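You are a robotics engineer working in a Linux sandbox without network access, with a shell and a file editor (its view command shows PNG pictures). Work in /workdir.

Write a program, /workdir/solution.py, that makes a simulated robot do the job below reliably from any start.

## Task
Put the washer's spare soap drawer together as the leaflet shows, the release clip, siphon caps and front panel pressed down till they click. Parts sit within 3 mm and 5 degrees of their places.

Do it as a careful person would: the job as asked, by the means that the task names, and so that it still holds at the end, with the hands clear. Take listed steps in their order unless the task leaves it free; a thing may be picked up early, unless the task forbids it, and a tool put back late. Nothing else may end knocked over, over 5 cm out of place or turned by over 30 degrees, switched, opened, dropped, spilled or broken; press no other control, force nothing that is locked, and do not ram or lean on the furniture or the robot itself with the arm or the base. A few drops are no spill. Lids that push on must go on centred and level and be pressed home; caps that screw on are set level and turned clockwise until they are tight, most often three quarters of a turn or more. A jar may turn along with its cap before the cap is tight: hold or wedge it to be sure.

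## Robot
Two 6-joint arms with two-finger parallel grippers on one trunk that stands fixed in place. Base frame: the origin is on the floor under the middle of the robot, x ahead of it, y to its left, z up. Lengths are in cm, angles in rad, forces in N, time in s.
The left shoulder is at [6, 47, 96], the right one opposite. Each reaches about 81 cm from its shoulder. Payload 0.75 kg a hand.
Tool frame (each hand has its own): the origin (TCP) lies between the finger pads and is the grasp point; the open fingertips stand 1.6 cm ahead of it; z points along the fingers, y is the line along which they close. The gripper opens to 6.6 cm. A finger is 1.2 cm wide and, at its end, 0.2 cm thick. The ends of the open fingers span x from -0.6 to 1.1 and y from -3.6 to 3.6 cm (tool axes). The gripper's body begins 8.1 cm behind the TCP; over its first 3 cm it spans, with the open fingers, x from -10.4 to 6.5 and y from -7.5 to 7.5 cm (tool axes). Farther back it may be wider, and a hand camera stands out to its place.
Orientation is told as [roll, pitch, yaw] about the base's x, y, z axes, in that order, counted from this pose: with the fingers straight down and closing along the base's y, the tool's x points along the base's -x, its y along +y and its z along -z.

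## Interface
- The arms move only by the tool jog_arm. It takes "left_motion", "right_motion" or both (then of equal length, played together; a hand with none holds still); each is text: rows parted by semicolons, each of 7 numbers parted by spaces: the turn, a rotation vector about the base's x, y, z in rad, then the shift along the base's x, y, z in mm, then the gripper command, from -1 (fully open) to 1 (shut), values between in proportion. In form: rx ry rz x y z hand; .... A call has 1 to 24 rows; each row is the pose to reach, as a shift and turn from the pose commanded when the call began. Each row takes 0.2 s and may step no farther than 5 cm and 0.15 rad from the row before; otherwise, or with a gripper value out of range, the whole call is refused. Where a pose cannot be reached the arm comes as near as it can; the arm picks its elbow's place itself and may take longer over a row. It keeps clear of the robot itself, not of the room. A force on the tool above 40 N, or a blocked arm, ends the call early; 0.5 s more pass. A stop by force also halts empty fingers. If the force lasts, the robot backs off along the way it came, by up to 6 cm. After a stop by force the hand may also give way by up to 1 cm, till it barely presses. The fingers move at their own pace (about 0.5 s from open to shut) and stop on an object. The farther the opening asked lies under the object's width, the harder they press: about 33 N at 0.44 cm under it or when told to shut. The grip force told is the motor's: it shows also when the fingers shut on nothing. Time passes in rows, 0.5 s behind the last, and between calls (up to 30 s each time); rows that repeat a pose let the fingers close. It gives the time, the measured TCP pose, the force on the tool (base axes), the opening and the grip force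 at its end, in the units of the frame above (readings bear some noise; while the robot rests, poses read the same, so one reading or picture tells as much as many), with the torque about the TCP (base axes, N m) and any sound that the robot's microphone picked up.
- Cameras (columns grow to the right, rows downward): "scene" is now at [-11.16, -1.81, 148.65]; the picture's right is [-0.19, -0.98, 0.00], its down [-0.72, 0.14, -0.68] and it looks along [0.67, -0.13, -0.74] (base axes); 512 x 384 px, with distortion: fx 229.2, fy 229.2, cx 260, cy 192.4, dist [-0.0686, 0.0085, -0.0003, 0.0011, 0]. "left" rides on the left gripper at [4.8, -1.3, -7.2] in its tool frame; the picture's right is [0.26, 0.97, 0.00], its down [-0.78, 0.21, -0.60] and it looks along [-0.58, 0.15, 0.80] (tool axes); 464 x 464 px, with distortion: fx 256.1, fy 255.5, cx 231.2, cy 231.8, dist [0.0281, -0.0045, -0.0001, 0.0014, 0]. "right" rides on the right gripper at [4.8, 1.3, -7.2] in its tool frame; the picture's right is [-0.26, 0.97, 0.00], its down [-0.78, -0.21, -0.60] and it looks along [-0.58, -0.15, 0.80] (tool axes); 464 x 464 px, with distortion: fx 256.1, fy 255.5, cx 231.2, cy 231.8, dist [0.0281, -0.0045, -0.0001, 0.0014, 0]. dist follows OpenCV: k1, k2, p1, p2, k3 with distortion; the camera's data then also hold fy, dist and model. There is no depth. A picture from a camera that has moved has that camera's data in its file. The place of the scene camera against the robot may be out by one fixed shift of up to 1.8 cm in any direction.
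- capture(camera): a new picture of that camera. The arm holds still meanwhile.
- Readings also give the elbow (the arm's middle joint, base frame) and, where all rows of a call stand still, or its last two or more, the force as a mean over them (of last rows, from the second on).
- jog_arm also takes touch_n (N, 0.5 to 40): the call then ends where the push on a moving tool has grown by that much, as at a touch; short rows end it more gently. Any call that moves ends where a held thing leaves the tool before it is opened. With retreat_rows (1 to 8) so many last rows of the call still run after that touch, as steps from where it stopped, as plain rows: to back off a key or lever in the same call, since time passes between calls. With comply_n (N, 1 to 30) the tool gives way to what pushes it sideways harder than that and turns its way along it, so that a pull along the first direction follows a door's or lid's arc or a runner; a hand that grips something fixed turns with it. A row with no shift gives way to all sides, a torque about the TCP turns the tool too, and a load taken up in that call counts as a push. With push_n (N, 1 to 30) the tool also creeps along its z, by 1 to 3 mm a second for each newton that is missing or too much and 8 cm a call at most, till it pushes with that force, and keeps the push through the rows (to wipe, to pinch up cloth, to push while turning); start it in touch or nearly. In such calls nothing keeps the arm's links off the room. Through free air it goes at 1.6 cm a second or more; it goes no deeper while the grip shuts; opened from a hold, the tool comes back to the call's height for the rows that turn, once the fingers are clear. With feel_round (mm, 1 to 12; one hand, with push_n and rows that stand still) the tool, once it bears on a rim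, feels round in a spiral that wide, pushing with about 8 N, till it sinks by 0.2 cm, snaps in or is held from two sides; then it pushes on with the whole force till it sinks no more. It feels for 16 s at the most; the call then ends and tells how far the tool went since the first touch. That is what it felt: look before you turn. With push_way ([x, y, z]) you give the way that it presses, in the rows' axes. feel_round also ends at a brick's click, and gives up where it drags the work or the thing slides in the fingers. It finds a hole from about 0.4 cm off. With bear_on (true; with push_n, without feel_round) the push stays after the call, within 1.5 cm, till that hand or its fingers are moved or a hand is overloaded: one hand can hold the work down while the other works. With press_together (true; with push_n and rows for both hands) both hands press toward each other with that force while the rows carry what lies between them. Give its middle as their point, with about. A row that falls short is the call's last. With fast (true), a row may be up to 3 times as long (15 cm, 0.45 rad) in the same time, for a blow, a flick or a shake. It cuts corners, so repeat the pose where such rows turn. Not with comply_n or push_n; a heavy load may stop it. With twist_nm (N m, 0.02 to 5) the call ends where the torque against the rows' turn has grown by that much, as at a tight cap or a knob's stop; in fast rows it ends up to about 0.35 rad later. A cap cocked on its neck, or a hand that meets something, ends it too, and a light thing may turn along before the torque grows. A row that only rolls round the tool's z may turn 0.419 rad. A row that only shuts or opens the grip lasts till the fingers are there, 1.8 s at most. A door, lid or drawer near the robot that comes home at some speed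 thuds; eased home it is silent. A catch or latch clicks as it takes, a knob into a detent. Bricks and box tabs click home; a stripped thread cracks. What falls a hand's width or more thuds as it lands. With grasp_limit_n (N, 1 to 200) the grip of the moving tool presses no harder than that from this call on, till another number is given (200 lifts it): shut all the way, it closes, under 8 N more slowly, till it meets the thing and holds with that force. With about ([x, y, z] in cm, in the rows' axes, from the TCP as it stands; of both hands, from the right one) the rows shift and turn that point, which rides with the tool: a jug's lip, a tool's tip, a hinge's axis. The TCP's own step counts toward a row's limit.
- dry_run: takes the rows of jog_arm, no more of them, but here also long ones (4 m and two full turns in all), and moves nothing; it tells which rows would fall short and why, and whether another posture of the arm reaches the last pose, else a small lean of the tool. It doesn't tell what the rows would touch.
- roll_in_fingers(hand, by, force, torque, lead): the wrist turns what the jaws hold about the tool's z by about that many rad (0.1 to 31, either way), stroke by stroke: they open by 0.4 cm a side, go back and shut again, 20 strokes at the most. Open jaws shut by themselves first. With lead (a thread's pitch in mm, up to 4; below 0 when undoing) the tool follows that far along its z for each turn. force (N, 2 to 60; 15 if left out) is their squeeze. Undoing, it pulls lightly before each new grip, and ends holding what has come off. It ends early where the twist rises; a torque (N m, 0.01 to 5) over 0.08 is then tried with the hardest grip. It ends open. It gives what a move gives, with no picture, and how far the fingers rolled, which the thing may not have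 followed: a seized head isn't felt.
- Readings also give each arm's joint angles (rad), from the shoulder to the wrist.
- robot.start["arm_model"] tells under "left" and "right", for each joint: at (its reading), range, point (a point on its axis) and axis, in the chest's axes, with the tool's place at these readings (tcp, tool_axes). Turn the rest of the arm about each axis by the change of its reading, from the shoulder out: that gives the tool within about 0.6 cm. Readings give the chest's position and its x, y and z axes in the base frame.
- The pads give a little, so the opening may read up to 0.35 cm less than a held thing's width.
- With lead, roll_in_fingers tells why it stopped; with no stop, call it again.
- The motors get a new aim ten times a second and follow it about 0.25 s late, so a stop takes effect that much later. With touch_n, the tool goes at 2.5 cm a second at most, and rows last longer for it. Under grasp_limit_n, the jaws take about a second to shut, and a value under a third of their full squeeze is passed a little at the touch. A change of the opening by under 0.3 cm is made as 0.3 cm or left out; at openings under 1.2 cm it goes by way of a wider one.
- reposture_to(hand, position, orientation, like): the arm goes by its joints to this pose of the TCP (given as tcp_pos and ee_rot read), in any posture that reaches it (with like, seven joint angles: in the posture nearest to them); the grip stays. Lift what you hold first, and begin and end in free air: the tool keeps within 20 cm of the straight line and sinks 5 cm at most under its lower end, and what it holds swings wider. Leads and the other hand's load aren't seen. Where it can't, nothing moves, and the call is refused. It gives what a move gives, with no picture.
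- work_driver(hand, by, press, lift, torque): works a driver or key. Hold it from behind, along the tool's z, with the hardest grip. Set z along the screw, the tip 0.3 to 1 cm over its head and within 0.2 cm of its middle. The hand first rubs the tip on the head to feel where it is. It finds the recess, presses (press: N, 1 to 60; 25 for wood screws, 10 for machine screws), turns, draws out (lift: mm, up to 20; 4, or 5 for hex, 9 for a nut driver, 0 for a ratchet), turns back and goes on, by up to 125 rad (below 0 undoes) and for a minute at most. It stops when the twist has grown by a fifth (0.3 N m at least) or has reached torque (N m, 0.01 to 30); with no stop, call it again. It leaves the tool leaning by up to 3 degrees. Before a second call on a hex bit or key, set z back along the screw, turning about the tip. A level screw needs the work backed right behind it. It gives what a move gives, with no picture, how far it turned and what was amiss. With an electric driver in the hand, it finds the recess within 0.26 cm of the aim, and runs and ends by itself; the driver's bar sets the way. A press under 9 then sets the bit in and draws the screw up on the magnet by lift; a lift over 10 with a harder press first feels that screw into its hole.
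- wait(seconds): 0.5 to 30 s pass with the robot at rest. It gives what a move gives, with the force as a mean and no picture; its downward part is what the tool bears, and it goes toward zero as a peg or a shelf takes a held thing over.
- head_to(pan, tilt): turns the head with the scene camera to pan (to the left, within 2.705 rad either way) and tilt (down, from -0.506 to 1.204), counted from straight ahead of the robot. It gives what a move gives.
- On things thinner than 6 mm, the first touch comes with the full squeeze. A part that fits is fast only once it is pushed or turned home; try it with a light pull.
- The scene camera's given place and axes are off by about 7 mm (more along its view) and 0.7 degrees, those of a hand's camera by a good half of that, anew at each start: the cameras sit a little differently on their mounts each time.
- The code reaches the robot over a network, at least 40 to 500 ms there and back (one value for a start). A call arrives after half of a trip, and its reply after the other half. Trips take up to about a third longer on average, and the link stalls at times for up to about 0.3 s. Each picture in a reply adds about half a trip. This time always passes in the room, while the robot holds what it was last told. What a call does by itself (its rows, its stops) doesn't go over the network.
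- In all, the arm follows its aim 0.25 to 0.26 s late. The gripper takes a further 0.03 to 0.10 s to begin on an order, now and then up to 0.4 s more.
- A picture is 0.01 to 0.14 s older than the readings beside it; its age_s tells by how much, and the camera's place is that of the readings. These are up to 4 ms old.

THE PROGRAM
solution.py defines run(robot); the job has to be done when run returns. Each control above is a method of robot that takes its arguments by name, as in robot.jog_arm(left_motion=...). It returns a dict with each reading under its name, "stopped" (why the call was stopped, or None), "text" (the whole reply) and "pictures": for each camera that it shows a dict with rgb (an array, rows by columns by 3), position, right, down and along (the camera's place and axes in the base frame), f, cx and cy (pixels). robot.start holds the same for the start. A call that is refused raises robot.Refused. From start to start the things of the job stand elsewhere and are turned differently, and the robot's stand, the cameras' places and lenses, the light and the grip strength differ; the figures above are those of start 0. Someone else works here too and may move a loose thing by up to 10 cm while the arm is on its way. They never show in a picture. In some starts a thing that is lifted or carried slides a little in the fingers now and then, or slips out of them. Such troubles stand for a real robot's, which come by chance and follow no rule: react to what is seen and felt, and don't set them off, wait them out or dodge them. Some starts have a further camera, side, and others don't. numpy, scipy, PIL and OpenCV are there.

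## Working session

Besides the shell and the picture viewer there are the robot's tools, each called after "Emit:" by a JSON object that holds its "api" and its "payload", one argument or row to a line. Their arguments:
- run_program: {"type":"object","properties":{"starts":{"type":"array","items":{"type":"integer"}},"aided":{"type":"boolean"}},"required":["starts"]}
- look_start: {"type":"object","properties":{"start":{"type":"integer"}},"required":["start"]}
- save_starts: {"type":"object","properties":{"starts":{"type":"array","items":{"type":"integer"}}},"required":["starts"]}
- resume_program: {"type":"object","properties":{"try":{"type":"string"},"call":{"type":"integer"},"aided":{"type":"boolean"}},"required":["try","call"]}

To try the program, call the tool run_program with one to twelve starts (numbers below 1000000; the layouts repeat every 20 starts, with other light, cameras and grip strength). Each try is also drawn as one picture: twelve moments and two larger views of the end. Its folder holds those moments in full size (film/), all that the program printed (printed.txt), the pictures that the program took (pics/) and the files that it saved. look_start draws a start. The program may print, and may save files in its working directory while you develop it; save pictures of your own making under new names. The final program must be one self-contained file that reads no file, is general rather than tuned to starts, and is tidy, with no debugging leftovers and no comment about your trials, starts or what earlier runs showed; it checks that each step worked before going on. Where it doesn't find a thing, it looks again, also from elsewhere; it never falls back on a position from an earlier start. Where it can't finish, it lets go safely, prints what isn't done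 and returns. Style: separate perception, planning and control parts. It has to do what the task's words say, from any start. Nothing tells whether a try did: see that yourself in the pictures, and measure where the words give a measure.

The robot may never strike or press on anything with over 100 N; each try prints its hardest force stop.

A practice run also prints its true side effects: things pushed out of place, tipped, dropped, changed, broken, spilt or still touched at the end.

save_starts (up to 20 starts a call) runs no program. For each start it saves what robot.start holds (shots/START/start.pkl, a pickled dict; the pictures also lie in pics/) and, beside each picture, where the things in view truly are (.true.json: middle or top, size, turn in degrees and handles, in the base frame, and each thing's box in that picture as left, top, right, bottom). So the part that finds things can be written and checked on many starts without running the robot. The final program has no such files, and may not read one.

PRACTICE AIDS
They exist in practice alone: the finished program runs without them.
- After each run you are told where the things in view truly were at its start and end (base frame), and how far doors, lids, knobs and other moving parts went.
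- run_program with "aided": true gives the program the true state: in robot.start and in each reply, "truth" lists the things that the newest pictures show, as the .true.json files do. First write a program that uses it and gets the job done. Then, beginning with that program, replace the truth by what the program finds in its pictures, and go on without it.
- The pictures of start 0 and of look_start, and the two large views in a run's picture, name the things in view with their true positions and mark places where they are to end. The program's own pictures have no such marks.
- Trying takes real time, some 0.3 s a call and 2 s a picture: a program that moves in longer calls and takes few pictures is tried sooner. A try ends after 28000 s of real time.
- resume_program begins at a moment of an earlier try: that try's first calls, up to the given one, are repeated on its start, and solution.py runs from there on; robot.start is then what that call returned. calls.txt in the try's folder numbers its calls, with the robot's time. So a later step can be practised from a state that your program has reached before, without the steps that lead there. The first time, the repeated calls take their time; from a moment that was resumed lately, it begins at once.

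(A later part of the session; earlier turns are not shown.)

View /workdir/runs/002_start1/pics/000_scene.png

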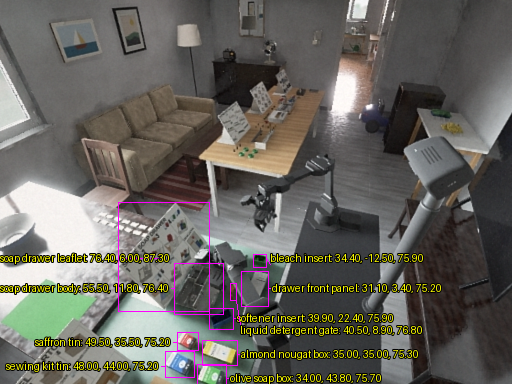

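View /workdir/runs/002_start1/pics/000_side.png

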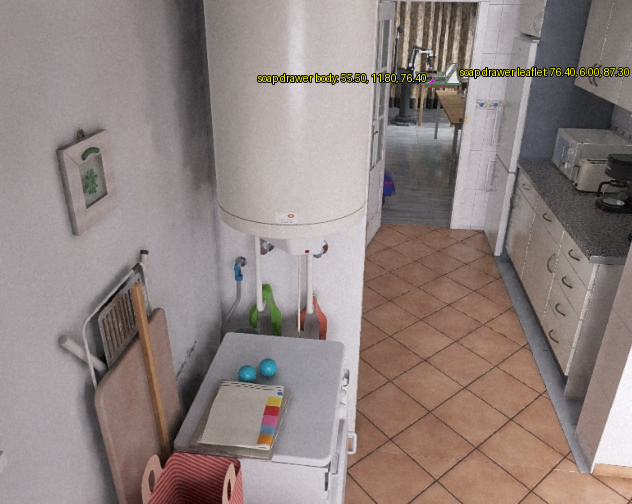

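```bash
cd /workdir; cat > /tmp/a.py <<'E'
import pickle,json,glob,numpy as np
for i in range(20):
    s=pickle.load(open(f'shots/{i}/start.pkl','rb'))
    th={}
    for f in glob.glob(f'shots/{i}/pics/*.true.json'):
        for t in json.load(open(f))['things']:
            th[(t['name'],tuple(t['centre']))]=t
    print('== start',i,'L',s['left_tcp_pos'],'R',s['right_tcp_pos'],'head',s.get('head pan, tilt'),'chest',s['chest position'], s['left_width'])
    for c,p in s['pictures'].items():
        print('   cam',c,p['position'],p['along'],p['rgb'].shape,p['f'],p.get('model'),p.get('dist'))
    for k in sorted(th):
        t=th[k]
        if any(w in t['name'] for w in ['tin','box']): continue
        print('    ',t['name'],t['centre'],t['size'],t['yaw'],t['tilt'],t['foot_top_z'], {a:b for a,b in t.items() if a not in('name','centre','size','yaw','tilt','foot_top_z','box')} or '')
E
python3 /tmp/a.py
```

```text
== start 0 L [33.75, 10.14, 97.48] R [39.87, -26.04, 102.41] head [-0.187, 0.826] chest [-0.01, 0.01, 95.99] 6.6
   cam scene [-11.16  -1.81 148.65] [ 0.6661 -0.1264 -0.7351] (384, 512, 3) 229.2 radial [-0.0686  0.0085 -0.0003  0.0011  0.    ]
   cam right [ 35.08 -24.72 109.79] [ 0.5671 -0.1592 -0.808 ] (464, 464, 3) 256.1 radial [ 0.0281 -0.0045 -0.0001  0.0014  0.    ]
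   cam left [ 29.05   8.71 104.82] [ 0.5713  0.1597 -0.8051] (464, 464, 3) 256.1 radial [ 0.0281 -0.0045 -0.0001  0.0014  0.    ]
     bleach insert [36.9, -14.0, 75.9] [4.3, 6.6, 3.8] 108.0 0 [74.0, 77.8] 
     drawer front panel [30.5, 1.1, 77.6] [19.0, 2.4, 7.2] -89.0 0 [74.0, 81.2] 
     liquid detergent gate [53.0, 20.1, 76.8] [6.9, 1.6, 5.6] 124.0 0 [74.0, 79.6] 
     release clip [58.7, -15.0, 75.1] [2.4, 3.2, 2.2] -35.0 0 [74.0, 76.2] 
     siphon cap [39.1, -6.9, 76.4] [1.8, 1.8, 4.8] -20.0 0 [74.0, 78.8] 
     siphon cap [52.9, -10.0, 74.9] [1.8, 1.8, 4.8] 0.0 90 [74.0, 75.8] 
     soap drawer body [48.7, 5.2, 76.4] [17.0, 20.7, 4.8] -88.0 0 [74.0, 78.8] 
     soap drawer leaflet [76.0, 7.3, 87.3] [42.0, 19.3, 26.5] -92.0 0 [74.0, 100.5] 
     softener insert [30.8, 21.6, 75.9] [4.3, 9.0, 3.8] 63.0 0 [74.0, 77.8] 
== start 1 L [37.37, 18.55, 99.75] R [32.54, -13.65, 102.37] head None chest [-0.02, 0.01, 96.02] 6.6
   cam scene [  7.48  64.1  187.13] [ 0.2549 -0.7378 -0.625 ] (384, 512, 3) 253.7 radial [-0.0686  0.0085 -0.0003  0.0011  0.    ]
   cam right [ 27.75 -12.38 109.72] [ 0.5709 -0.1609 -0.8051] (464, 464, 3) 256.1 radial [ 0.0281 -0.0045 -0.0001  0.0014  0.    ]
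   cam left [ 32.67  17.28 107.1 ] [ 0.569   0.1598 -0.8067] (464, 464, 3) 256.1 radial [ 0.0281 -0.0045 -0.0001  0.0014  0.    ]
   cam side [ -39.89 -959.29  204.8 ] [-0.1172  0.8926 -0.4354] (504, 632, 3) 532.4 radial [-0.0189  0.0127  0.0008 -0.0004  0.    ]
     bleach insert [34.4, -12.5, 75.9] [4.3, 6.6, 3.8] -84.0 0 [74.0, 77.8] 
     drawer front panel [31.1, 3.4, 75.2] [19.0, 2.4, 7.2] 89.0 95 [73.7, 76.7] 
     liquid detergent gate [40.5, 8.9, 76.8] [6.9, 1.6, 5.6] 106.0 0 [74.0, 79.6] 
     release clip [50.5, -3.2, 75.1] [2.4, 3.2, 2.2] 90.0 0 [74.0, 76.2] 
     siphon cap [43.0, -11.8, 74.9] [1.8, 1.8, 4.8] -105.0 90 [74.0, 75.8] 
     siphon cap [53.6, -14.2, 74.9] [1.8, 1.8, 4.8] -100.0 90 [74.0, 75.8] 
     soap drawer body [55.5, 11.8, 76.4] [17.0, 20.7, 4.8] 3.0 0 [74.0, 78.8] 
     soap drawer leaflet [76.4, 6.0, 87.3] [42.0, 19.3, 26.5] -90.0 0 [74.0, 100.5] 
     softener insert [39.9, 22.4, 75.9] [4.3, 9.0, 3.8] -43.0 0 [74.0, 77.8] 
== start 2 L [33.63, 10.46, 98.53] R [37.19, -18.88, 99.34] head [0.218, 1.021] chest [0.02, 0.0, 95.99] 6.6
   cam scene [-12.69   1.78 146.91] [ 0.5106  0.1133 -0.8523] (384, 512, 3) 270.3 radial [-0.0686  0.0085 -0.0003  0.0011  0.    ]
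   cam right [ 32.49 -17.52 106.75] [ 0.5689 -0.1597 -0.8068] (464, 464, 3) 256.1 radial [ 0.0281 -0.0045 -0.0001  0.0014  0.    ]
   cam left [ 28.74   9.11 105.89] [ 0.5696  0.1592 -0.8064] (464, 464, 3) 256.1 radial [ 0.0281 -0.0045 -0.0001  0.0014  0.    ]
   cam side [   -6.86 -1013.82   189.1 ] [-0.1818  0.9368 -0.2991] (504, 632, 3) 668.1 radial [-0.0189  0.0127  0.0008 -0.0004  0.    ]
     bleach insert [26.8, -0.8, 75.9] [4.3, 6.6, 3.8] 44.0 0 [74.0, 77.8] 
     drawer front panel [33.5, 6.8, 77.6] [19.0, 2.4, 7.2] -90.0 0 [74.0, 81.2] 
     liquid detergent gate [35.3, -9.5, 76.8] [6.9, 1.6, 5.6] 49.0 0 [74.0, 79.6] 
     release clip [54.9, -11.9, 75.1] [2.4, 3.2, 2.2] -143.0 0 [74.0, 76.2] 
     siphon cap [45.8, -9.5, 74.9] [1.8, 1.8, 4.8] -147.0 90 [74.0, 75.8] 
     siphon cap [59.4, -6.7, 76.4] [1.8, 1.8, 4.8] 32.0 0 [74.0, 78.8] 
     soap drawer body [48.6, 6.2, 76.4] [17.0, 20.7, 4.8] -81.0 0 [74.0, 78.8] 
     soap drawer leaflet [74.1, 6.0, 87.3] [42.0, 19.3, 26.5] -84.0 0 [74.0, 100.5] 
     softener insert [31.7, 23.1, 75.9] [4.3, 9.0, 3.8] 158.0 0 [74.0, 77.8] 
== start 3 L [38.18, 16.82, 99.08] R [33.57, -70.61, 104.64] head [-0.154, 0.871] chest [-0.01, 0.01, 96.0] 6.6
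   cam scene [-11.42  -1.44 148.23] [ 0.6363 -0.0989 -0.765 ] (384, 512, 3) 257.4 radial [-0.0686  0.0085 -0.0003  0.0011  0.    ]
   cam right [ 29.   -69.44 112.12] [ 0.5576 -0.1412 -0.818 ] (464, 464, 3) 256.1 radial [ 0.0281 -0.0045 -0.0001  0.0014  0.    ]
   cam left [ 33.3   15.53 106.48] [ 0.5673  0.16   -0.8078] (464, 464, 3) 256.1 radial [ 0.0281 -0.0045 -0.0001  0.0014  0.    ]
   cam side [155.47  26.35 224.67] [-0.5407 -0.4933 -0.6814] (504, 632, 3) 309.3 radial [-0.0189  0.0127  0.0008 -0.0004  0.    ]
     bleach insert [31.1, 18.1, 75.9] [4.3, 6.6, 3.8] -136.0 0 [74.0, 77.8] 
     drawer front panel [31.9, 1.9, 77.6] [19.0, 2.4, 7.2] -113.0 0 [74.0, 81.2] 
     liquid detergent gate [58.6, 27.3, 76.8] [6.9, 1.6, 5.6] 79.0 0 [74.0, 79.6] 
     release clip [62.2, -16.2, 75.1] [2.4, 3.2, 2.2] -43.0 0 [74.0, 76.2] 
     siphon cap [46.4, -16.9, 76.4] [1.8, 1.8, 4.8] -20.0 0 [74.0, 78.8] 
     siphon cap [53.4, -4.7, 76.4] [1.8, 1.8, 4.8] 18.0 0 [74.0, 78.8] 
     soap drawer body [49.1, 7.1, 76.4] [17.0, 20.7, 4.8] -87.0 0 [74.0, 78.8] 
     soap drawer leaflet [77.5, 5.7, 87.3] [42.0, 19.3, 26.5] -90.0 0 [74.0, 100.5] 
     softener insert [42.0, 25.6, 75.9] [4.3, 9.0, 3.8] 54.0 0 [74.0, 77.8] 
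== start 4 L [28.58, 3.45, 105.21] R [38.59, -33.31, 104.08] head [0.227, 0.831] chest [-0.01, -0.0, 96.03] 6.6
   cam scene [-11.27   2.18 148.6 ] [ 0.6569  0.1519 -0.7385] (384, 512, 3) 268.4 radial [-0.0686  0.0085 -0.0003  0.0011  0.    ]
   cam right [ 33.78 -31.99 111.42] [ 0.5689 -0.156  -0.8075] (464, 464, 3) 256.1 radial [ 0.0281 -0.0045 -0.0001  0.0014  0.    ]
   cam left [ 23.89   2.07 112.55] [ 0.5713  0.1604 -0.8049] (464, 464, 3) 256.1 radial [ 0.0281 -0.0045 -0.0001  0.0014  0.    ]
   cam side [ 29.56  90.07 177.36] [ 0.0864 -0.8675 -0.4899] (504, 632, 3) 447.9 radial [-0.0189  0.0127  0.0008 -0.0004  0.    ]
     bleach insert [32.4, -19.6, 75.9] [4.3, 6.6, 3.8] -57.0 0 [74.0, 77.8] 
     drawer front panel [30.9, -1.2, 77.6] [19.0, 2.4, 7.2] -76.0 0 [74.0, 81.2] 
     liquid detergent gate [33.3, 13.2, 76.8] [6.9, 1.6, 5.6] 172.0 0 [74.0, 79.6] 
     release clip [59.4, -22.7, 75.1] [2.4, 3.2, 2.2] -100.0 0 [74.0, 76.2] 
     siphon cap [46.1, -21.5, 74.9] [1.8, 1.8, 4.8] -127.0 90 [74.0, 75.8] 
     siphon cap [55.4, -18.0, 76.4] [1.8, 1.8, 4.8] -5.0 0 [74.0, 78.8] 
     soap drawer body [48.6, -0.7, 76.4] [17.0, 20.7, 4.8] 79.0 0 [74.0, 78.8] 
     softener insert [47.6, 14.2, 75.9] [4.3, 9.0, 3.8] -83.0 0 [74.0, 77.8] 
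== start 5 L [32.79, 13.02, 100.1] R [32.57, -13.54, 99.33] head [-0.162, 1.028] chest [-0.0, 0.01, 95.98] 6.59
   cam scene [-12.67  -1.32 146.85] [ 0.5099 -0.0838 -0.8561] (384, 512, 3) 240.6 radial [-0.0686  0.0085 -0.0003  0.0011  0.    ]
   cam right [ 27.7  -12.19 106.74] [ 0.5686 -0.161  -0.8068] (464, 464, 3) 256.1 radial [ 0.0281 -0.0045 -0.0001  0.0014  0.    ]
   cam left [ 28.12  11.6  107.5 ] [ 0.5673  0.1606 -0.8076] (464, 464, 3) 256.1 radial [ 0.0281 -0.0045 -0.0001  0.0014  0.    ]
   cam side [ 54.71 101.74 158.94] [-0.1223 -0.8912 -0.4367] (504, 632, 3) 498.4 radial [-0.0189  0.0127  0.0008 -0.0004  0.    ]
     bleach insert [33.8, -13.3, 75.9] [4.3, 6.6, 3.8] 4.0 0 [74.0, 77.8] 
     drawer front panel [38.4, 2.4, 77.6] [19.0, 2.4, 7.2] -90.0 0 [74.0, 81.2] 
     liquid detergent gate [57.2, 24.5, 76.8] [6.9, 1.6, 5.6] 113.0 0 [74.0, 79.6] 
     release clip [50.6, -8.1, 75.1] [2.4, 3.2, 2.2] -102.0 0 [74.0, 76.2] 
     siphon cap [34.5, -4.7, 76.4] [1.8, 1.8, 4.8] -28.0 0 [74.0, 78.8] 
     siphon cap [56.3, -14.2, 76.4] [1.8, 1.8, 4.8] -3.0 0 [74.0, 78.8] 
     soap drawer body [51.7, 6.7, 76.4] [17.0, 20.7, 4.8] -89.0 0 [74.0, 78.8] 
     softener insert [36.5, 20.2, 75.9] [4.3, 9.0, 3.8] 92.0 0 [74.0, 77.8] 
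== start 6 L [31.49, 15.99, 107.07] R [26.12, -12.33, 108.22] head [-0.009, 0.77] chest [0.01, -0.0, 95.99] 6.6
   cam scene [-1.0620e+01 -9.0000e-02  1.4922e+02] [ 0.7184 -0.0065 -0.6956] (384, 512, 3) 233.9 radial [-0.0686  0.0085 -0.0003  0.0011  0.    ]
   cam right [ 21.39 -10.99 115.58] [ 0.573  -0.1607 -0.8037] (464, 464, 3) 256.1 radial [ 0.0281 -0.0045 -0.0001  0.0014  0.    ]
   cam left [ 26.72  14.74 114.43] [ 0.5683  0.1606 -0.807 ] (464, 464, 3) 256.1 radial [ 0.0281 -0.0045 -0.0001  0.0014  0.    ]
   cam side [  6.67  56.49 205.08] [ 0.2393 -0.695  -0.6781] (504, 632, 3) 289.8 radial [-0.0189  0.0127  0.0008 -0.0004  0.    ]
     bleach insert [33.5, -13.6, 75.9] [4.3, 6.6, 3.8] 112.0 0 [74.0, 77.8] 
     drawer front panel [33.3, 5.0, 77.6] [19.0, 2.4, 7.2] -90.0 0 [74.0, 81.2] 
     liquid detergent gate [31.2, 21.0, 76.8] [6.9, 1.6, 5.6] 119.0 0 [74.0, 79.6] 
     release clip [52.4, -8.2, 75.1] [2.4, 3.2, 2.2] 174.0 0 [74.0, 76.2] 
     siphon cap [40.5, -5.2, 74.9] [1.8, 1.8, 4.8] 36.0 90 [74.0, 75.8] 
     siphon cap [59.4, -12.9, 76.4] [1.8, 1.8, 4.8] 21.0 0 [74.0, 78.8] 
     soap drawer body [48.8, 12.5, 76.4] [17.0, 20.7, 4.8] -68.0 0 [74.0, 78.8] 
     softener insert [27.1, -2.7, 75.9] [4.3, 9.0, 3.8] -158.0 0 [74.0, 77.8] 
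== start 7 L [33.42, 11.3, 99.17] R [37.38, -18.34, 100.03] head [0.19, 0.958] chest [0.01, 0.01, 96.0] 6.6
   cam scene [-12.14   1.65 147.43] [ 0.5641  0.1091 -0.8185] (384, 512, 3) 254.4 radial [-0.0686  0.0085 -0.0003  0.0011  0.    ]
   cam right [ 32.72 -16.98 107.44] [ 0.5671 -0.1581 -0.8084] (464, 464, 3) 256.1 radial [ 0.0281 -0.0045 -0.0001  0.0014  0.    ]
   cam left [ 28.54   9.96 106.57] [ 0.571   0.1603 -0.8052] (464, 464, 3) 256.1 radial [ 0.0281 -0.0045 -0.0001  0.0014  0.    ]
     bleach insert [30.7, -13.7, 75.9] [4.3, 6.6, 3.8] 168.0 0 [74.0, 77.8] 
     drawer front panel [34.1, 1.7, 77.6] [19.0, 2.4, 7.2] -75.0 0 [74.0, 81.2] 
     liquid detergent gate [51.3, 21.5, 76.8] [6.9, 1.6, 5.6] -20.0 0 [74.0, 79.6] 
     release clip [62.3, -12.1, 75.1] [2.4, 3.2, 2.2] 110.0 0 [74.0, 76.2] 
     siphon cap [42.9, -9.2, 76.4] [1.8, 1.8, 4.8] 26.0 0 [74.0, 78.8] 
     siphon cap [48.7, -14.7, 74.9] [1.8, 1.8, 4.8] 29.0 90 [74.0, 75.8] 
     soap drawer body [50.1, 2.7, 76.4] [17.0, 20.7, 4.8] -92.0 0 [74.0, 78.8] 
     softener insert [31.5, 18.3, 75.9] [4.3, 9.0, 3.8] -115.0 0 [74.0, 77.8] 
== start 8 L [34.3, 8.13, 101.88] R [41.99, -29.58, 104.07] head [0.183, 0.785] chest [0.0, 0.01, 96.0] 6.61
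   cam scene [-10.89   1.82 149.05] [ 0.6952  0.1288 -0.7072] (384, 512, 3) 261.5 radial [-0.0686  0.0085 -0.0003  0.0011  0.    ]
   cam right [ 37.2  -28.24 111.44] [ 0.5669 -0.156  -0.8089] (464, 464, 3) 256.1 radial [ 0.0281 -0.0045 -0.0001  0.0014  0.    ]
   cam left [ 29.61   6.71 109.25] [ 0.568   0.1618 -0.8069] (464, 464, 3) 256.1 radial [ 0.0281 -0.0045 -0.0001  0.0014  0.    ]
     bleach insert [44.9, -18.6, 75.9] [4.3, 6.6, 3.8] -166.0 0 [74.0, 77.8] 
     drawer front panel [39.4, -0.5, 75.2] [19.0, 2.4, 7.2] 89.0 95 [73.7, 76.7] 
     liquid detergent gate [32.5, 14.4, 76.8] [6.9, 1.6, 5.6] 88.0 0 [74.0, 79.6] 
     release clip [60.0, -15.2, 75.1] [2.4, 3.2, 2.2] 142.0 0 [74.0, 76.2] 
     siphon cap [55.0, -13.9, 76.4] [1.8, 1.8, 4.8] 0.0 0 [74.0, 78.8] 
     siphon cap [57.9, -20.1, 76.4] [1.8, 1.8, 4.8] -33.0 0 [74.0, 78.8] 
     soap drawer body [57.0, 1.9, 76.4] [17.0, 20.7, 4.8] -99.0 0 [74.0, 78.8] 
     softener insert [53.9, 20.6, 75.9] [4.3, 9.0, 3.8] -75.0 0 [74.0, 77.8] 
== start 9 L [34.0, 9.15, 98.84] R [37.73, -17.64, 98.16] head None chest [0.01, 0.01, 95.99] 6.61
   cam scene [ 88.57  93.62 173.25] [-0.3099 -0.8169 -0.4864] (384, 512, 3) 335.9 radial [-0.0686  0.0085 -0.0003  0.0011  0.    ]
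   cam right [ 33.01 -16.37 105.53] [ 0.5692 -0.157  -0.807 ] (464, 464, 3) 256.1 radial [ 0.0281 -0.0045 -0.0001  0.0014  0.    ]
   cam left [ 29.18   7.89 106.19] [ 0.5679  0.1616 -0.8071] (464, 464, 3) 256.1 radial [ 0.0281 -0.0045 -0.0001  0.0014  0.    ]
   cam side [-110.39   95.84  173.4 ] [ 0.7668 -0.4778 -0.4286] (504, 632, 3) 668.1 radial [-0.0189  0.0127  0.0008 -0.0004  0.    ]
     bleach insert [29.5, -9.1, 75.9] [4.3, 6.6, 3.8] 12.0 0 [74.0, 77.8] 
     drawer front panel [34.7, 9.6, 77.6] [19.0, 2.4, 7.2] -87.0 0 [74.0, 81.2] 
     liquid detergent gate [40.9, 24.8, 76.8] [6.9, 1.6, 5.6] 89.0 0 [74.0, 79.6] 
     release clip [60.9, -9.0, 75.1] [2.4, 3.2, 2.2] -127.0 0 [74.0, 76.2] 
     siphon cap [44.0, -9.5, 76.4] [1.8, 1.8, 4.8] 9.0 0 [74.0, 78.8] 
     siphon cap [45.9, -14.0, 76.4] [1.8, 1.8, 4.8] 32.0 0 [74.0, 78.8] 
     soap drawer body [51.2, 7.1, 76.4] [17.0, 20.7, 4.8] -163.0 0 [74.0, 78.8] 
     soap drawer leaflet [76.1, 10.5, 87.3] [42.0, 19.3, 26.5] -90.0 0 [74.0, 100.5] 
     softener insert [27.6, 10.9, 75.9] [4.3, 9.0, 3.8] -167.0 0 [74.0, 77.8] 
== start 10 L [34.39, 7.53, 100.26] R [31.18, -16.67, 105.98] head [0.316, 1.014] chest [-0.01, -0.02, 96.02] 6.61
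   cam scene [-12.85   2.56 146.95] [ 0.502   0.1637 -0.8492] (384, 512, 3) 248.0 radial [-0.0686  0.0085 -0.0003  0.0011  0.    ]
   cam right [ 26.45 -15.36 113.36] [ 0.5704 -0.16   -0.8056] (464, 464, 3) 256.1 radial [ 0.0281 -0.0045 -0.0001  0.0014  0.    ]
   cam left [ 29.59   6.23 107.62] [ 0.5687  0.1624 -0.8064] (464, 464, 3) 256.1 radial [ 0.0281 -0.0045 -0.0001  0.0014  0.    ]
   cam side [ 91.67  81.67 209.  ] [-0.3021 -0.7579 -0.5782] (504, 632, 3) 374.7 radial [-0.0189  0.0127  0.0008 -0.0004  0.    ]
     bleach insert [34.2, -18.4, 75.9] [4.3, 6.6, 3.8] -42.0 0 [74.0, 77.8] 
     drawer front panel [35.7, 5.2, 77.6] [19.0, 2.4, 7.2] -89.0 0 [74.0, 81.2] 
     liquid detergent gate [44.3, 21.9, 76.8] [6.9, 1.6, 5.6] -136.0 0 [74.0, 79.6] 
     release clip [58.8, -15.4, 75.1] [2.4, 3.2, 2.2] -105.0 0 [74.0, 76.2] 
     siphon cap [40.3, -5.8, 76.4] [1.8, 1.8, 4.8] 20.0 0 [74.0, 78.8] 
     siphon cap [53.5, -20.8, 76.4] [1.8, 1.8, 4.8] 6.0 0 [74.0, 78.8] 
     soap drawer body [53.7, -1.1, 76.4] [17.0, 20.7, 4.8] -88.0 0 [74.0, 78.8] 
     softener insert [43.6, 14.5, 75.9] [4.3, 9.0, 3.8] -91.0 0 [74.0, 77.8] 
== start 11 L [34.66, 6.44, 97.57] R [39.57, -32.11, 98.96] head [-0.309, 0.927] chest [0.01, 0.01, 96.01] 6.59
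   cam scene [-12.15  -2.72 147.71] [ 0.5719 -0.1822 -0.7998] (384, 512, 3) 236.0 radial [-0.0686  0.0085 -0.0003  0.0011  0.    ]
   cam right [ 34.77 -30.86 106.36] [ 0.5673 -0.1544 -0.8089] (464, 464, 3) 256.1 radial [ 0.0281 -0.0045 -0.0001  0.0014  0.    ]
   cam left [ 30.     5.12 104.93] [ 0.5697  0.164  -0.8053] (464, 464, 3) 256.1 radial [ 0.0281 -0.0045 -0.0001  0.0014  0.    ]
   cam side [133.16  72.78 202.06] [-0.4574 -0.7164 -0.5268] (504, 632, 3) 435.7 radial [-0.0189  0.0127  0.0008 -0.0004  0.    ]
     bleach insert [32.2, -20.9, 75.9] [4.3, 6.6, 3.8] -105.0 0 [74.0, 77.8] 
     drawer front panel [34.6, 2.9, 77.6] [19.0, 2.4, 7.2] -63.0 0 [74.0, 81.2] 
     liquid detergent gate [48.9, 17.6, 76.8] [6.9, 1.6, 5.6] -50.0 0 [74.0, 79.6] 
     release clip [59.7, -19.1, 75.1] [2.4, 3.2, 2.2] 124.0 0 [74.0, 76.2] 
     siphon cap [46.6, -18.1, 76.4] [1.8, 1.8, 4.8] -7.0 0 [74.0, 78.8] 
     siphon cap [55.0, -18.6, 76.4] [1.8, 1.8, 4.8] 5.0 0 [74.0, 78.8] 
     soap drawer body [54.1, 0.6, 76.4] [17.0, 20.7, 4.8] -173.0 0 [74.0, 78.8] 
     soap drawer leaflet [75.7, 0.2, 87.3] [42.0, 19.3, 26.5] -89.0 0 [74.0, 100.5] 
     softener insert [34.2, 20.5, 75.9] [4.3, 9.0, 3.8] 138.0 0 [74.0, 77.8] 
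== start 12 L [32.12, 14.73, 100.13] R [33.69, -10.32, 99.31] head [-0.026, 0.798] chest [0.01, -0.0, 96.02] 6.6
   cam scene [-10.8   -0.25 148.93] [ 0.6982 -0.0177 -0.7157] (384, 512, 3) 296.2 radial [-0.0686  0.0085 -0.0003  0.0011  0.    ]
   cam right [ 28.99  -8.97 106.65] [ 0.5705 -0.1599 -0.8056] (464, 464, 3) 256.1 radial [ 0.0281 -0.0045 -0.0001  0.0014  0.    ]
   cam left [ 27.23  13.39 107.52] [ 0.5703  0.163  -0.8051] (464, 464, 3) 256.1 radial [ 0.0281 -0.0045 -0.0001  0.0014  0.    ]
   cam side [ 88.51  99.5  171.12] [-0.3258 -0.8159 -0.4776] (504, 632, 3) 456.5 radial [-0.0189  0.0127  0.0008 -0.0004  0.    ]
     bleach insert [33.0, -7.0, 75.9] [4.3, 6.6, 3.8] 110.0 0 [74.0, 77.8] 
     drawer front panel [34.5, 7.7, 77.6] [19.0, 2.4, 7.2] -79.0 0 [74.0, 81.2] 
     liquid detergent gate [49.7, 28.1, 76.8] [6.9, 1.6, 5.6] -107.0 0 [74.0, 79.6] 
     release clip [60.2, -6.3, 75.1] [2.4, 3.2, 2.2] -155.0 0 [74.0, 76.2] 
     siphon cap [43.9, -6.4, 74.9] [1.8, 1.8, 4.8] 47.0 90 [74.0, 75.8] 
     siphon cap [50.1, -7.3, 76.4] [1.8, 1.8, 4.8] 10.0 0 [74.0, 78.8] 
     soap drawer body [50.6, 11.7, 76.4] [17.0, 20.7, 4.8] -89.0 0 [74.0, 78.8] 
     softener insert [32.9, 29.2, 75.9] [4.3, 9.0, 3.8] -12.0 0 [74.0, 77.8] 
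== start 13 L [32.88, 12.81, 98.61] R [46.54, -32.61, 98.22] head [-0.199, 0.845] chest [0.01, -0.0, 96.0] 6.59
   cam scene [-11.31  -1.9  148.48] [ 0.6511 -0.1313 -0.7475] (384, 512, 3) 271.6 radial [-0.0686  0.0085 -0.0003  0.0011  0.    ]
   cam right [ 41.71 -31.26 105.62] [ 0.5687 -0.1566 -0.8075] (464, 464, 3) 256.1 radial [ 0.0281 -0.0045 -0.0001  0.0014  0.    ]
   cam left [ 28.2   11.35 105.98] [ 0.5707  0.1622 -0.8051] (464, 464, 3) 256.1 radial [ 0.0281 -0.0045 -0.0001  0.0014  0.    ]
   cam side [ 40.67  96.56 184.21] [ 0.0099 -0.8555 -0.5176] (504, 632, 3) 418.1 radial [-0.0189  0.0127  0.0008 -0.0004  0.    ]
     bleach insert [36.4, -12.7, 75.9] [4.3, 6.6, 3.8] -97.0 0 [74.0, 77.8] 
     drawer front panel [32.5, 4.0, 77.6] [19.0, 2.4, 7.2] -83.0 0 [74.0, 81.2] 
     liquid detergent gate [44.9, 21.1, 76.8] [6.9, 1.6, 5.6] -15.0 0 [74.0, 79.6] 
     release clip [56.8, -12.3, 75.1] [2.4, 3.2, 2.2] 127.0 0 [74.0, 76.2] 
     siphon cap [44.0, -12.6, 76.4] [1.8, 1.8, 4.8] -14.0 0 [74.0, 78.8] 
     siphon cap [50.9, -12.5, 76.4] [1.8, 1.8, 4.8] -11.0 0 [74.0, 78.8] 
     soap drawer body [50.1, 3.1, 76.4] [17.0, 20.7, 4.8] -92.0 0 [74.0, 78.8] 
     soap drawer leaflet [75.1, 10.8, 87.3] [42.0, 19.3, 26.5] -90.0 0 [74.0, 100.5] 
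     softener insert [25.4, 9.7, 75.9] [4.3, 9.0, 3.8] 173.0 0 [74.0, 77.8] 
== start 14 L [35.08, 3.24, 100.1] R [40.95, -25.68, 100.08] head [-0.229, 1.121] chest [-0.01, 0.0, 96.01] 6.61
   cam scene [-13.59  -1.66 146.13] [ 0.4237 -0.0987 -0.9004] (384, 512, 3) 227.9 radial [-0.0686  0.0085 -0.0003  0.0011  0.    ]
   cam right [ 36.19 -24.47 107.47] [ 0.568  -0.1566 -0.8081] (464, 464, 3) 256.1 radial [ 0.0281 -0.0045 -0.0001  0.0014  0.    ]
   cam left [ 30.33   2.01 107.46] [ 0.5694  0.1624 -0.8058] (464, 464, 3) 256.1 radial [ 0.0281 -0.0045 -0.0001  0.0014  0.    ]
   cam side [ 57.57  57.1  169.16] [-0.1914 -0.7625 -0.618 ] (504, 632, 3) 303.1 radial [-0.0189  0.0127  0.0008 -0.0004  0.    ]
     bleach insert [35.2, -18.2, 75.9] [4.3, 6.6, 3.8] -43.0 0 [74.0, 77.8] 
     drawer front panel [30.5, -3.1, 77.6] [19.0, 2.4, 7.2] -72.0 0 [74.0, 81.2] 
     liquid detergent gate [61.0, 16.8, 76.8] [6.9, 1.6, 5.6] -126.0 0 [74.0, 79.6] 
     release clip [55.9, -16.9, 75.1] [2.4, 3.2, 2.2] 167.0 0 [74.0, 76.2] 
     siphon cap [44.4, -17.6, 76.4] [1.8, 1.8, 4.8] 22.0 0 [74.0, 78.8] 
     siphon cap [51.7, -21.4, 76.4] [1.8, 1.8, 4.8] 11.0 0 [74.0, 78.8] 
     soap drawer body [48.3, -0.2, 76.4] [17.0, 20.7, 4.8] -104.0 0 [74.0, 78.8] 
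     soap drawer leaflet [75.8, 0.4, 87.3] [42.0, 19.3, 26.5] -93.0 0 [74.0, 100.5] 
     softener insert [30.8, 19.0, 75.9] [4.3, 9.0, 3.8] -96.0 0 [74.0, 77.8] 
== start 15 L [40.39, 30.67, 97.74] R [27.7, -8.09, 107.27] head None chest [-0.02, 0.01, 96.01] 6.59
   cam scene [-83.35  61.75 224.95] [ 0.66   -0.257  -0.7059] (384, 512, 3) 482.9 radial [-0.0686  0.0085 -0.0003  0.0011  0.    ]
   cam right [ 22.91  -6.64 114.65] [ 0.5713 -0.162  -0.8045] (464, 464, 3) 256.1 radial [ 0.0281 -0.0045 -0.0001  0.0014  0.    ]
   cam left [ 35.56  29.24 105.12] [ 0.5665  0.1574 -0.8089] (464, 464, 3) 256.1 radial [ 0.0281 -0.0045 -0.0001  0.0014  0.    ]
   cam side [ 96.44  52.36 224.87] [-0.3478 -0.5808 -0.736 ] (504, 632, 3) 249.1 radial [-0.0189  0.0127  0.0008 -0.0004  0.    ]
     bleach insert [39.6, -4.8, 75.9] [4.3, 6.6, 3.8] 82.0 0 [74.0, 77.8] 
     drawer front panel [34.4, 12.3, 75.2] [19.0, 2.4, 7.2] 87.0 95 [73.7, 76.7] 
     liquid detergent gate [43.5, 35.5, 76.8] [6.9, 1.6, 5.6] -116.0 0 [74.0, 79.6] 
     release clip [60.4, 4.5, 75.1] [2.4, 3.2, 2.2] 152.0 0 [74.0, 76.2] 
     siphon cap [48.1, 3.7, 76.4] [1.8, 1.8, 4.8] -31.0 0 [74.0, 78.8] 
     siphon cap [53.4, 2.2, 74.9] [1.8, 1.8, 4.8] -68.0 90 [74.0, 75.8] 
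     soap drawer body [50.2, 17.5, 76.4] [17.0, 20.7, 4.8] -90.0 0 [74.0, 78.8] 
     soap drawer leaflet [75.8, 19.8, 87.3] [42.0, 19.3, 26.5] -92.0 0 [74.0, 100.5] 
     softener insert [26.8, 21.4, 75.9] [4.3, 9.0, 3.8] 18.0 0 [74.0, 77.8] 
== start 16 L [33.63, 10.62, 98.06] R [36.35, -20.5, 104.96] head None chest [-0.02, 0.0, 96.01] 6.61
   cam scene [  0.99  99.26 204.48] [ 0.2067 -0.8051 -0.556 ] (384, 512, 3) 307.1 radial [-0.0686  0.0085 -0.0003  0.0011  0.    ]
   cam right [ 31.56 -19.22 112.33] [ 0.5675 -0.1578 -0.8081] (464, 464, 3) 256.1 radial [ 0.0281 -0.0045 -0.0001  0.0014  0.    ]
   cam left [ 28.95   9.28 105.41] [ 0.5692  0.1618 -0.8061] (464, 464, 3) 256.1 radial [ 0.0281 -0.0045 -0.0001  0.0014  0.    ]
   cam side [  -36.79 -1005.21   227.  ] [-0.0906  0.9088 -0.4074] (504, 632, 3) 623.9 radial [-0.0189  0.0127  0.0008 -0.0004  0.    ]
     bleach insert [33.2, -12.6, 75.9] [4.3, 6.6, 3.8] 120.0 0 [74.0, 77.8] 
     drawer front panel [28.9, 7.2, 77.6] [19.0, 2.4, 7.2] -92.0 0 [74.0, 81.2] 
     liquid detergent gate [29.6, 27.3, 76.8] [6.9, 1.6, 5.6] 48.0 0 [74.0, 79.6] 
     release clip [52.5, -8.3, 75.1] [2.4, 3.2, 2.2] -126.0 0 [74.0, 76.2] 
     siphon cap [47.0, -8.6, 76.4] [1.8, 1.8, 4.8] 16.0 0 [74.0, 78.8] 
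     siphon cap [60.2, -15.3, 76.4] [1.8, 1.8, 4.8] -8.0 0 [74.0, 78.8] 
     soap drawer body [48.3, 6.8, 76.4] [17.0, 20.7, 4.8] -99.0 0 [74.0, 78.8] 
     soap drawer leaflet [74.0, 10.5, 87.3] [42.0, 19.3, 26.5] -96.0 0 [74.0, 100.5] 
     softener insert [39.8, 25.8, 75.9] [4.3, 9.0, 3.8] 17.0 0 [74.0, 77.8] 
== start 17 L [28.58, 3.35, 104.86] R [45.35, -30.87, 101.76] head [0.258, 1.086] chest [0.0, -0.01, 96.0] 6.6
   cam scene [-13.32   1.95 146.4 ] [ 0.4513  0.1193 -0.8844] (384, 512, 3) 225.4 radial [-0.0686  0.0085 -0.0003  0.0011  0.    ]
   cam right [ 40.6  -29.5  109.17] [ 0.5655 -0.1562 -0.8098] (464, 464, 3) 256.1 radial [ 0.0281 -0.0045 -0.0001  0.0014  0.    ]
   cam left [ 23.78   1.89 112.2 ] [ 0.5707  0.1593 -0.8056] (464, 464, 3) 256.1 radial [ 0.0281 -0.0045 -0.0001  0.0014  0.    ]
   cam side [ 76.58  72.96 230.64] [-0.2347 -0.7301 -0.6418] (504, 632, 3) 327.3 radial [-0.0189  0.0127  0.0008 -0.0004  0.    ]
     bleach insert [39.2, -20.8, 75.9] [4.3, 6.6, 3.8] -84.0 0 [74.0, 77.8] 
     drawer front panel [32.4, -6.8, 75.2] [19.0, 2.4, 7.2] 81.0 95 [73.7, 76.7] 
     liquid detergent gate [54.3, 11.7, 76.8] [6.9, 1.6, 5.6] 20.0 0 [74.0, 79.6] 
     release clip [55.3, -20.6, 75.1] [2.4, 3.2, 2.2] 105.0 0 [74.0, 76.2] 
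     siphon cap [48.3, -25.0, 76.4] [1.8, 1.8, 4.8] -22.0 0 [74.0, 78.8] 
     siphon cap [50.3, -17.6, 76.4] [1.8, 1.8, 4.8] -3.0 0 [74.0, 78.8] 
     soap drawer body [53.3, -4.9, 76.4] [17.0, 20.7, 4.8] -93.0 0 [74.0, 78.8] 
     softener insert [34.6, 15.0, 75.9] [4.3, 9.0, 3.8] -52.0 0 [74.0, 77.8] 
== start 18 L [33.87, 9.72, 100.66] R [34.93, -22.93, 105.71] head [-0.175, 1.045] chest [0.01, -0.01, 96.01] 6.6
   cam scene [-12.83  -1.39 146.71] [ 0.4945 -0.0874 -0.8648] (384, 512, 3) 235.8 radial [-0.0686  0.0085 -0.0003  0.0011  0.    ]
   cam right [ 30.09 -21.65 113.09] [ 0.5696 -0.1603 -0.8061] (464, 464, 3) 256.1 radial [ 0.0281 -0.0045 -0.0001  0.0014  0.    ]
   cam left [ 29.24   8.42 108.02] [ 0.5701  0.1609 -0.8058] (464, 464, 3) 256.1 radial [ 0.0281 -0.0045 -0.0001  0.0014  0.    ]
   cam side [   4.17 -928.57  183.85] [-0.32    0.8481 -0.4223] (504, 632, 3) 500.1 radial [-0.0189  0.0127  0.0008 -0.0004  0.    ]
     bleach insert [39.3, -9.6, 75.9] [4.3, 6.6, 3.8] -116.0 0 [74.0, 77.8] 
     drawer front panel [35.3, 5.5, 75.2] [19.0, 2.4, 7.2] 72.0 95 [73.7, 76.7] 
     liquid detergent gate [57.8, 21.9, 76.8] [6.9, 1.6, 5.6] 111.0 0 [74.0, 79.6] 
     release clip [60.7, -17.5, 75.1] [2.4, 3.2, 2.2] -96.0 0 [74.0, 76.2] 
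     siphon cap [46.3, -12.5, 76.4] [1.8, 1.8, 4.8] 12.0 0 [74.0, 78.8] 
     siphon cap [47.1, -17.4, 76.4] [1.8, 1.8, 4.8] 26.0 0 [74.0, 78.8] 
     soap drawer body [56.7, 0.4, 76.4] [17.0, 20.7, 4.8] -100.0 0 [74.0, 78.8] 
     softener insert [45.6, 21.2, 75.9] [4.3, 9.0, 3.8] -94.0 0 [74.0, 77.8] 
== start 19 L [32.53, 13.67, 98.69] R [35.31, -22.27, 106.07] head [0.337, 0.986] chest [-0.01, 0.02, 96.02] 6.59
   cam scene [-12.68   2.82 147.19] [ 0.5211  0.1829 -0.8336] (384, 512, 3) 275.1 radial [-0.0686  0.0085 -0.0003  0.0011  0.    ]
   cam right [ 30.51 -20.93 113.44] [ 0.568  -0.1608 -0.8072] (464, 464, 3) 256.1 radial [ 0.0281 -0.0045 -0.0001  0.0014  0.    ]
   cam left [ 27.86  12.31 106.04] [ 0.5691  0.1611 -0.8063] (464, 464, 3) 256.1 radial [ 0.0281 -0.0045 -0.0001  0.0014  0.    ]
   cam side [ 25.78  95.28 206.62] [ 0.0966 -0.8156 -0.5705] (504, 632, 3) 381.4 radial [-0.0189  0.0127  0.0008 -0.0004  0.    ]
     bleach insert [34.7, -14.4, 75.9] [4.3, 6.6, 3.8] 170.0 0 [74.0, 77.8] 
     drawer front panel [30.4, 1.4, 75.2] [19.0, 2.4, 7.2] 105.0 95 [73.7, 76.7] 
     liquid detergent gate [47.8, 24.2, 76.8] [6.9, 1.6, 5.6] 170.0 0 [74.0, 79.6] 
     release clip [58.5, -14.4, 75.1] [2.4, 3.2, 2.2] -120.0 0 [74.0, 76.2] 
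     siphon cap [43.1, -7.0, 76.4] [1.8, 1.8, 4.8] -15.0 0 [74.0, 78.8] 
     siphon cap [46.4, -13.4, 74.9] [1.8, 1.8, 4.8] 75.0 90 [74.0, 75.8] 
     soap drawer body [50.2, 6.6, 76.4] [17.0, 20.7, 4.8] 0.0 0 [74.0, 78.8] 
     soap drawer leaflet [74.9, 14.5, 87.3] [42.0, 19.3, 26.5] -85.0 0 [74.0, 100.5] 
     softener insert [33.1, 19.2, 75.9] [4.3, 9.0, 3.8] 139.0 0 [74.0, 77.8] 
```

```bash
cd /workdir; mkdir -p v; cat > /tmp/m.py <<'E'
import sys,cv2,numpy as np
def montage(files,out,cols,scale=1.0):
    ims=[cv2.imread(f) for f in files]
    ims=[cv2.resize(i,None,fx=scale,fy=scale,interpolation=cv2.INTER_CUBIC if scale>1 else cv2.INTER_AREA) for i in ims]
    h=max(i.shape[0] for i in ims);w=max(i.shape[1] for i in ims)
    rows=(len(ims)+cols-1)//cols
    M=np.zeros((rows*h,cols*w,3),np.uint8)
    for k,i in enumerate(ims):
        M[k//cols*h:k//cols*h+i.shape[0],k%cols*w:k%cols*w+i.shape[1]]=i
    cv2.imwrite(out,M)
if __name__=='__main__':
    montage(sys.argv[4:],sys.argv[1],int(sys.argv[2]),float(sys.argv[3]))
E
mkdir -p tools; cp /tmp/m.py tools/m.py
python3 tools/m.py v/a.png 3 1.3 shots/{0,1,2,3,4,8}/pics/000_left.png; python3 tools/m.py v/b.png 3 1.2 shots/{0,2,3,8,9,12}/pics/000_scene.png
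```

```text
(no output)
```

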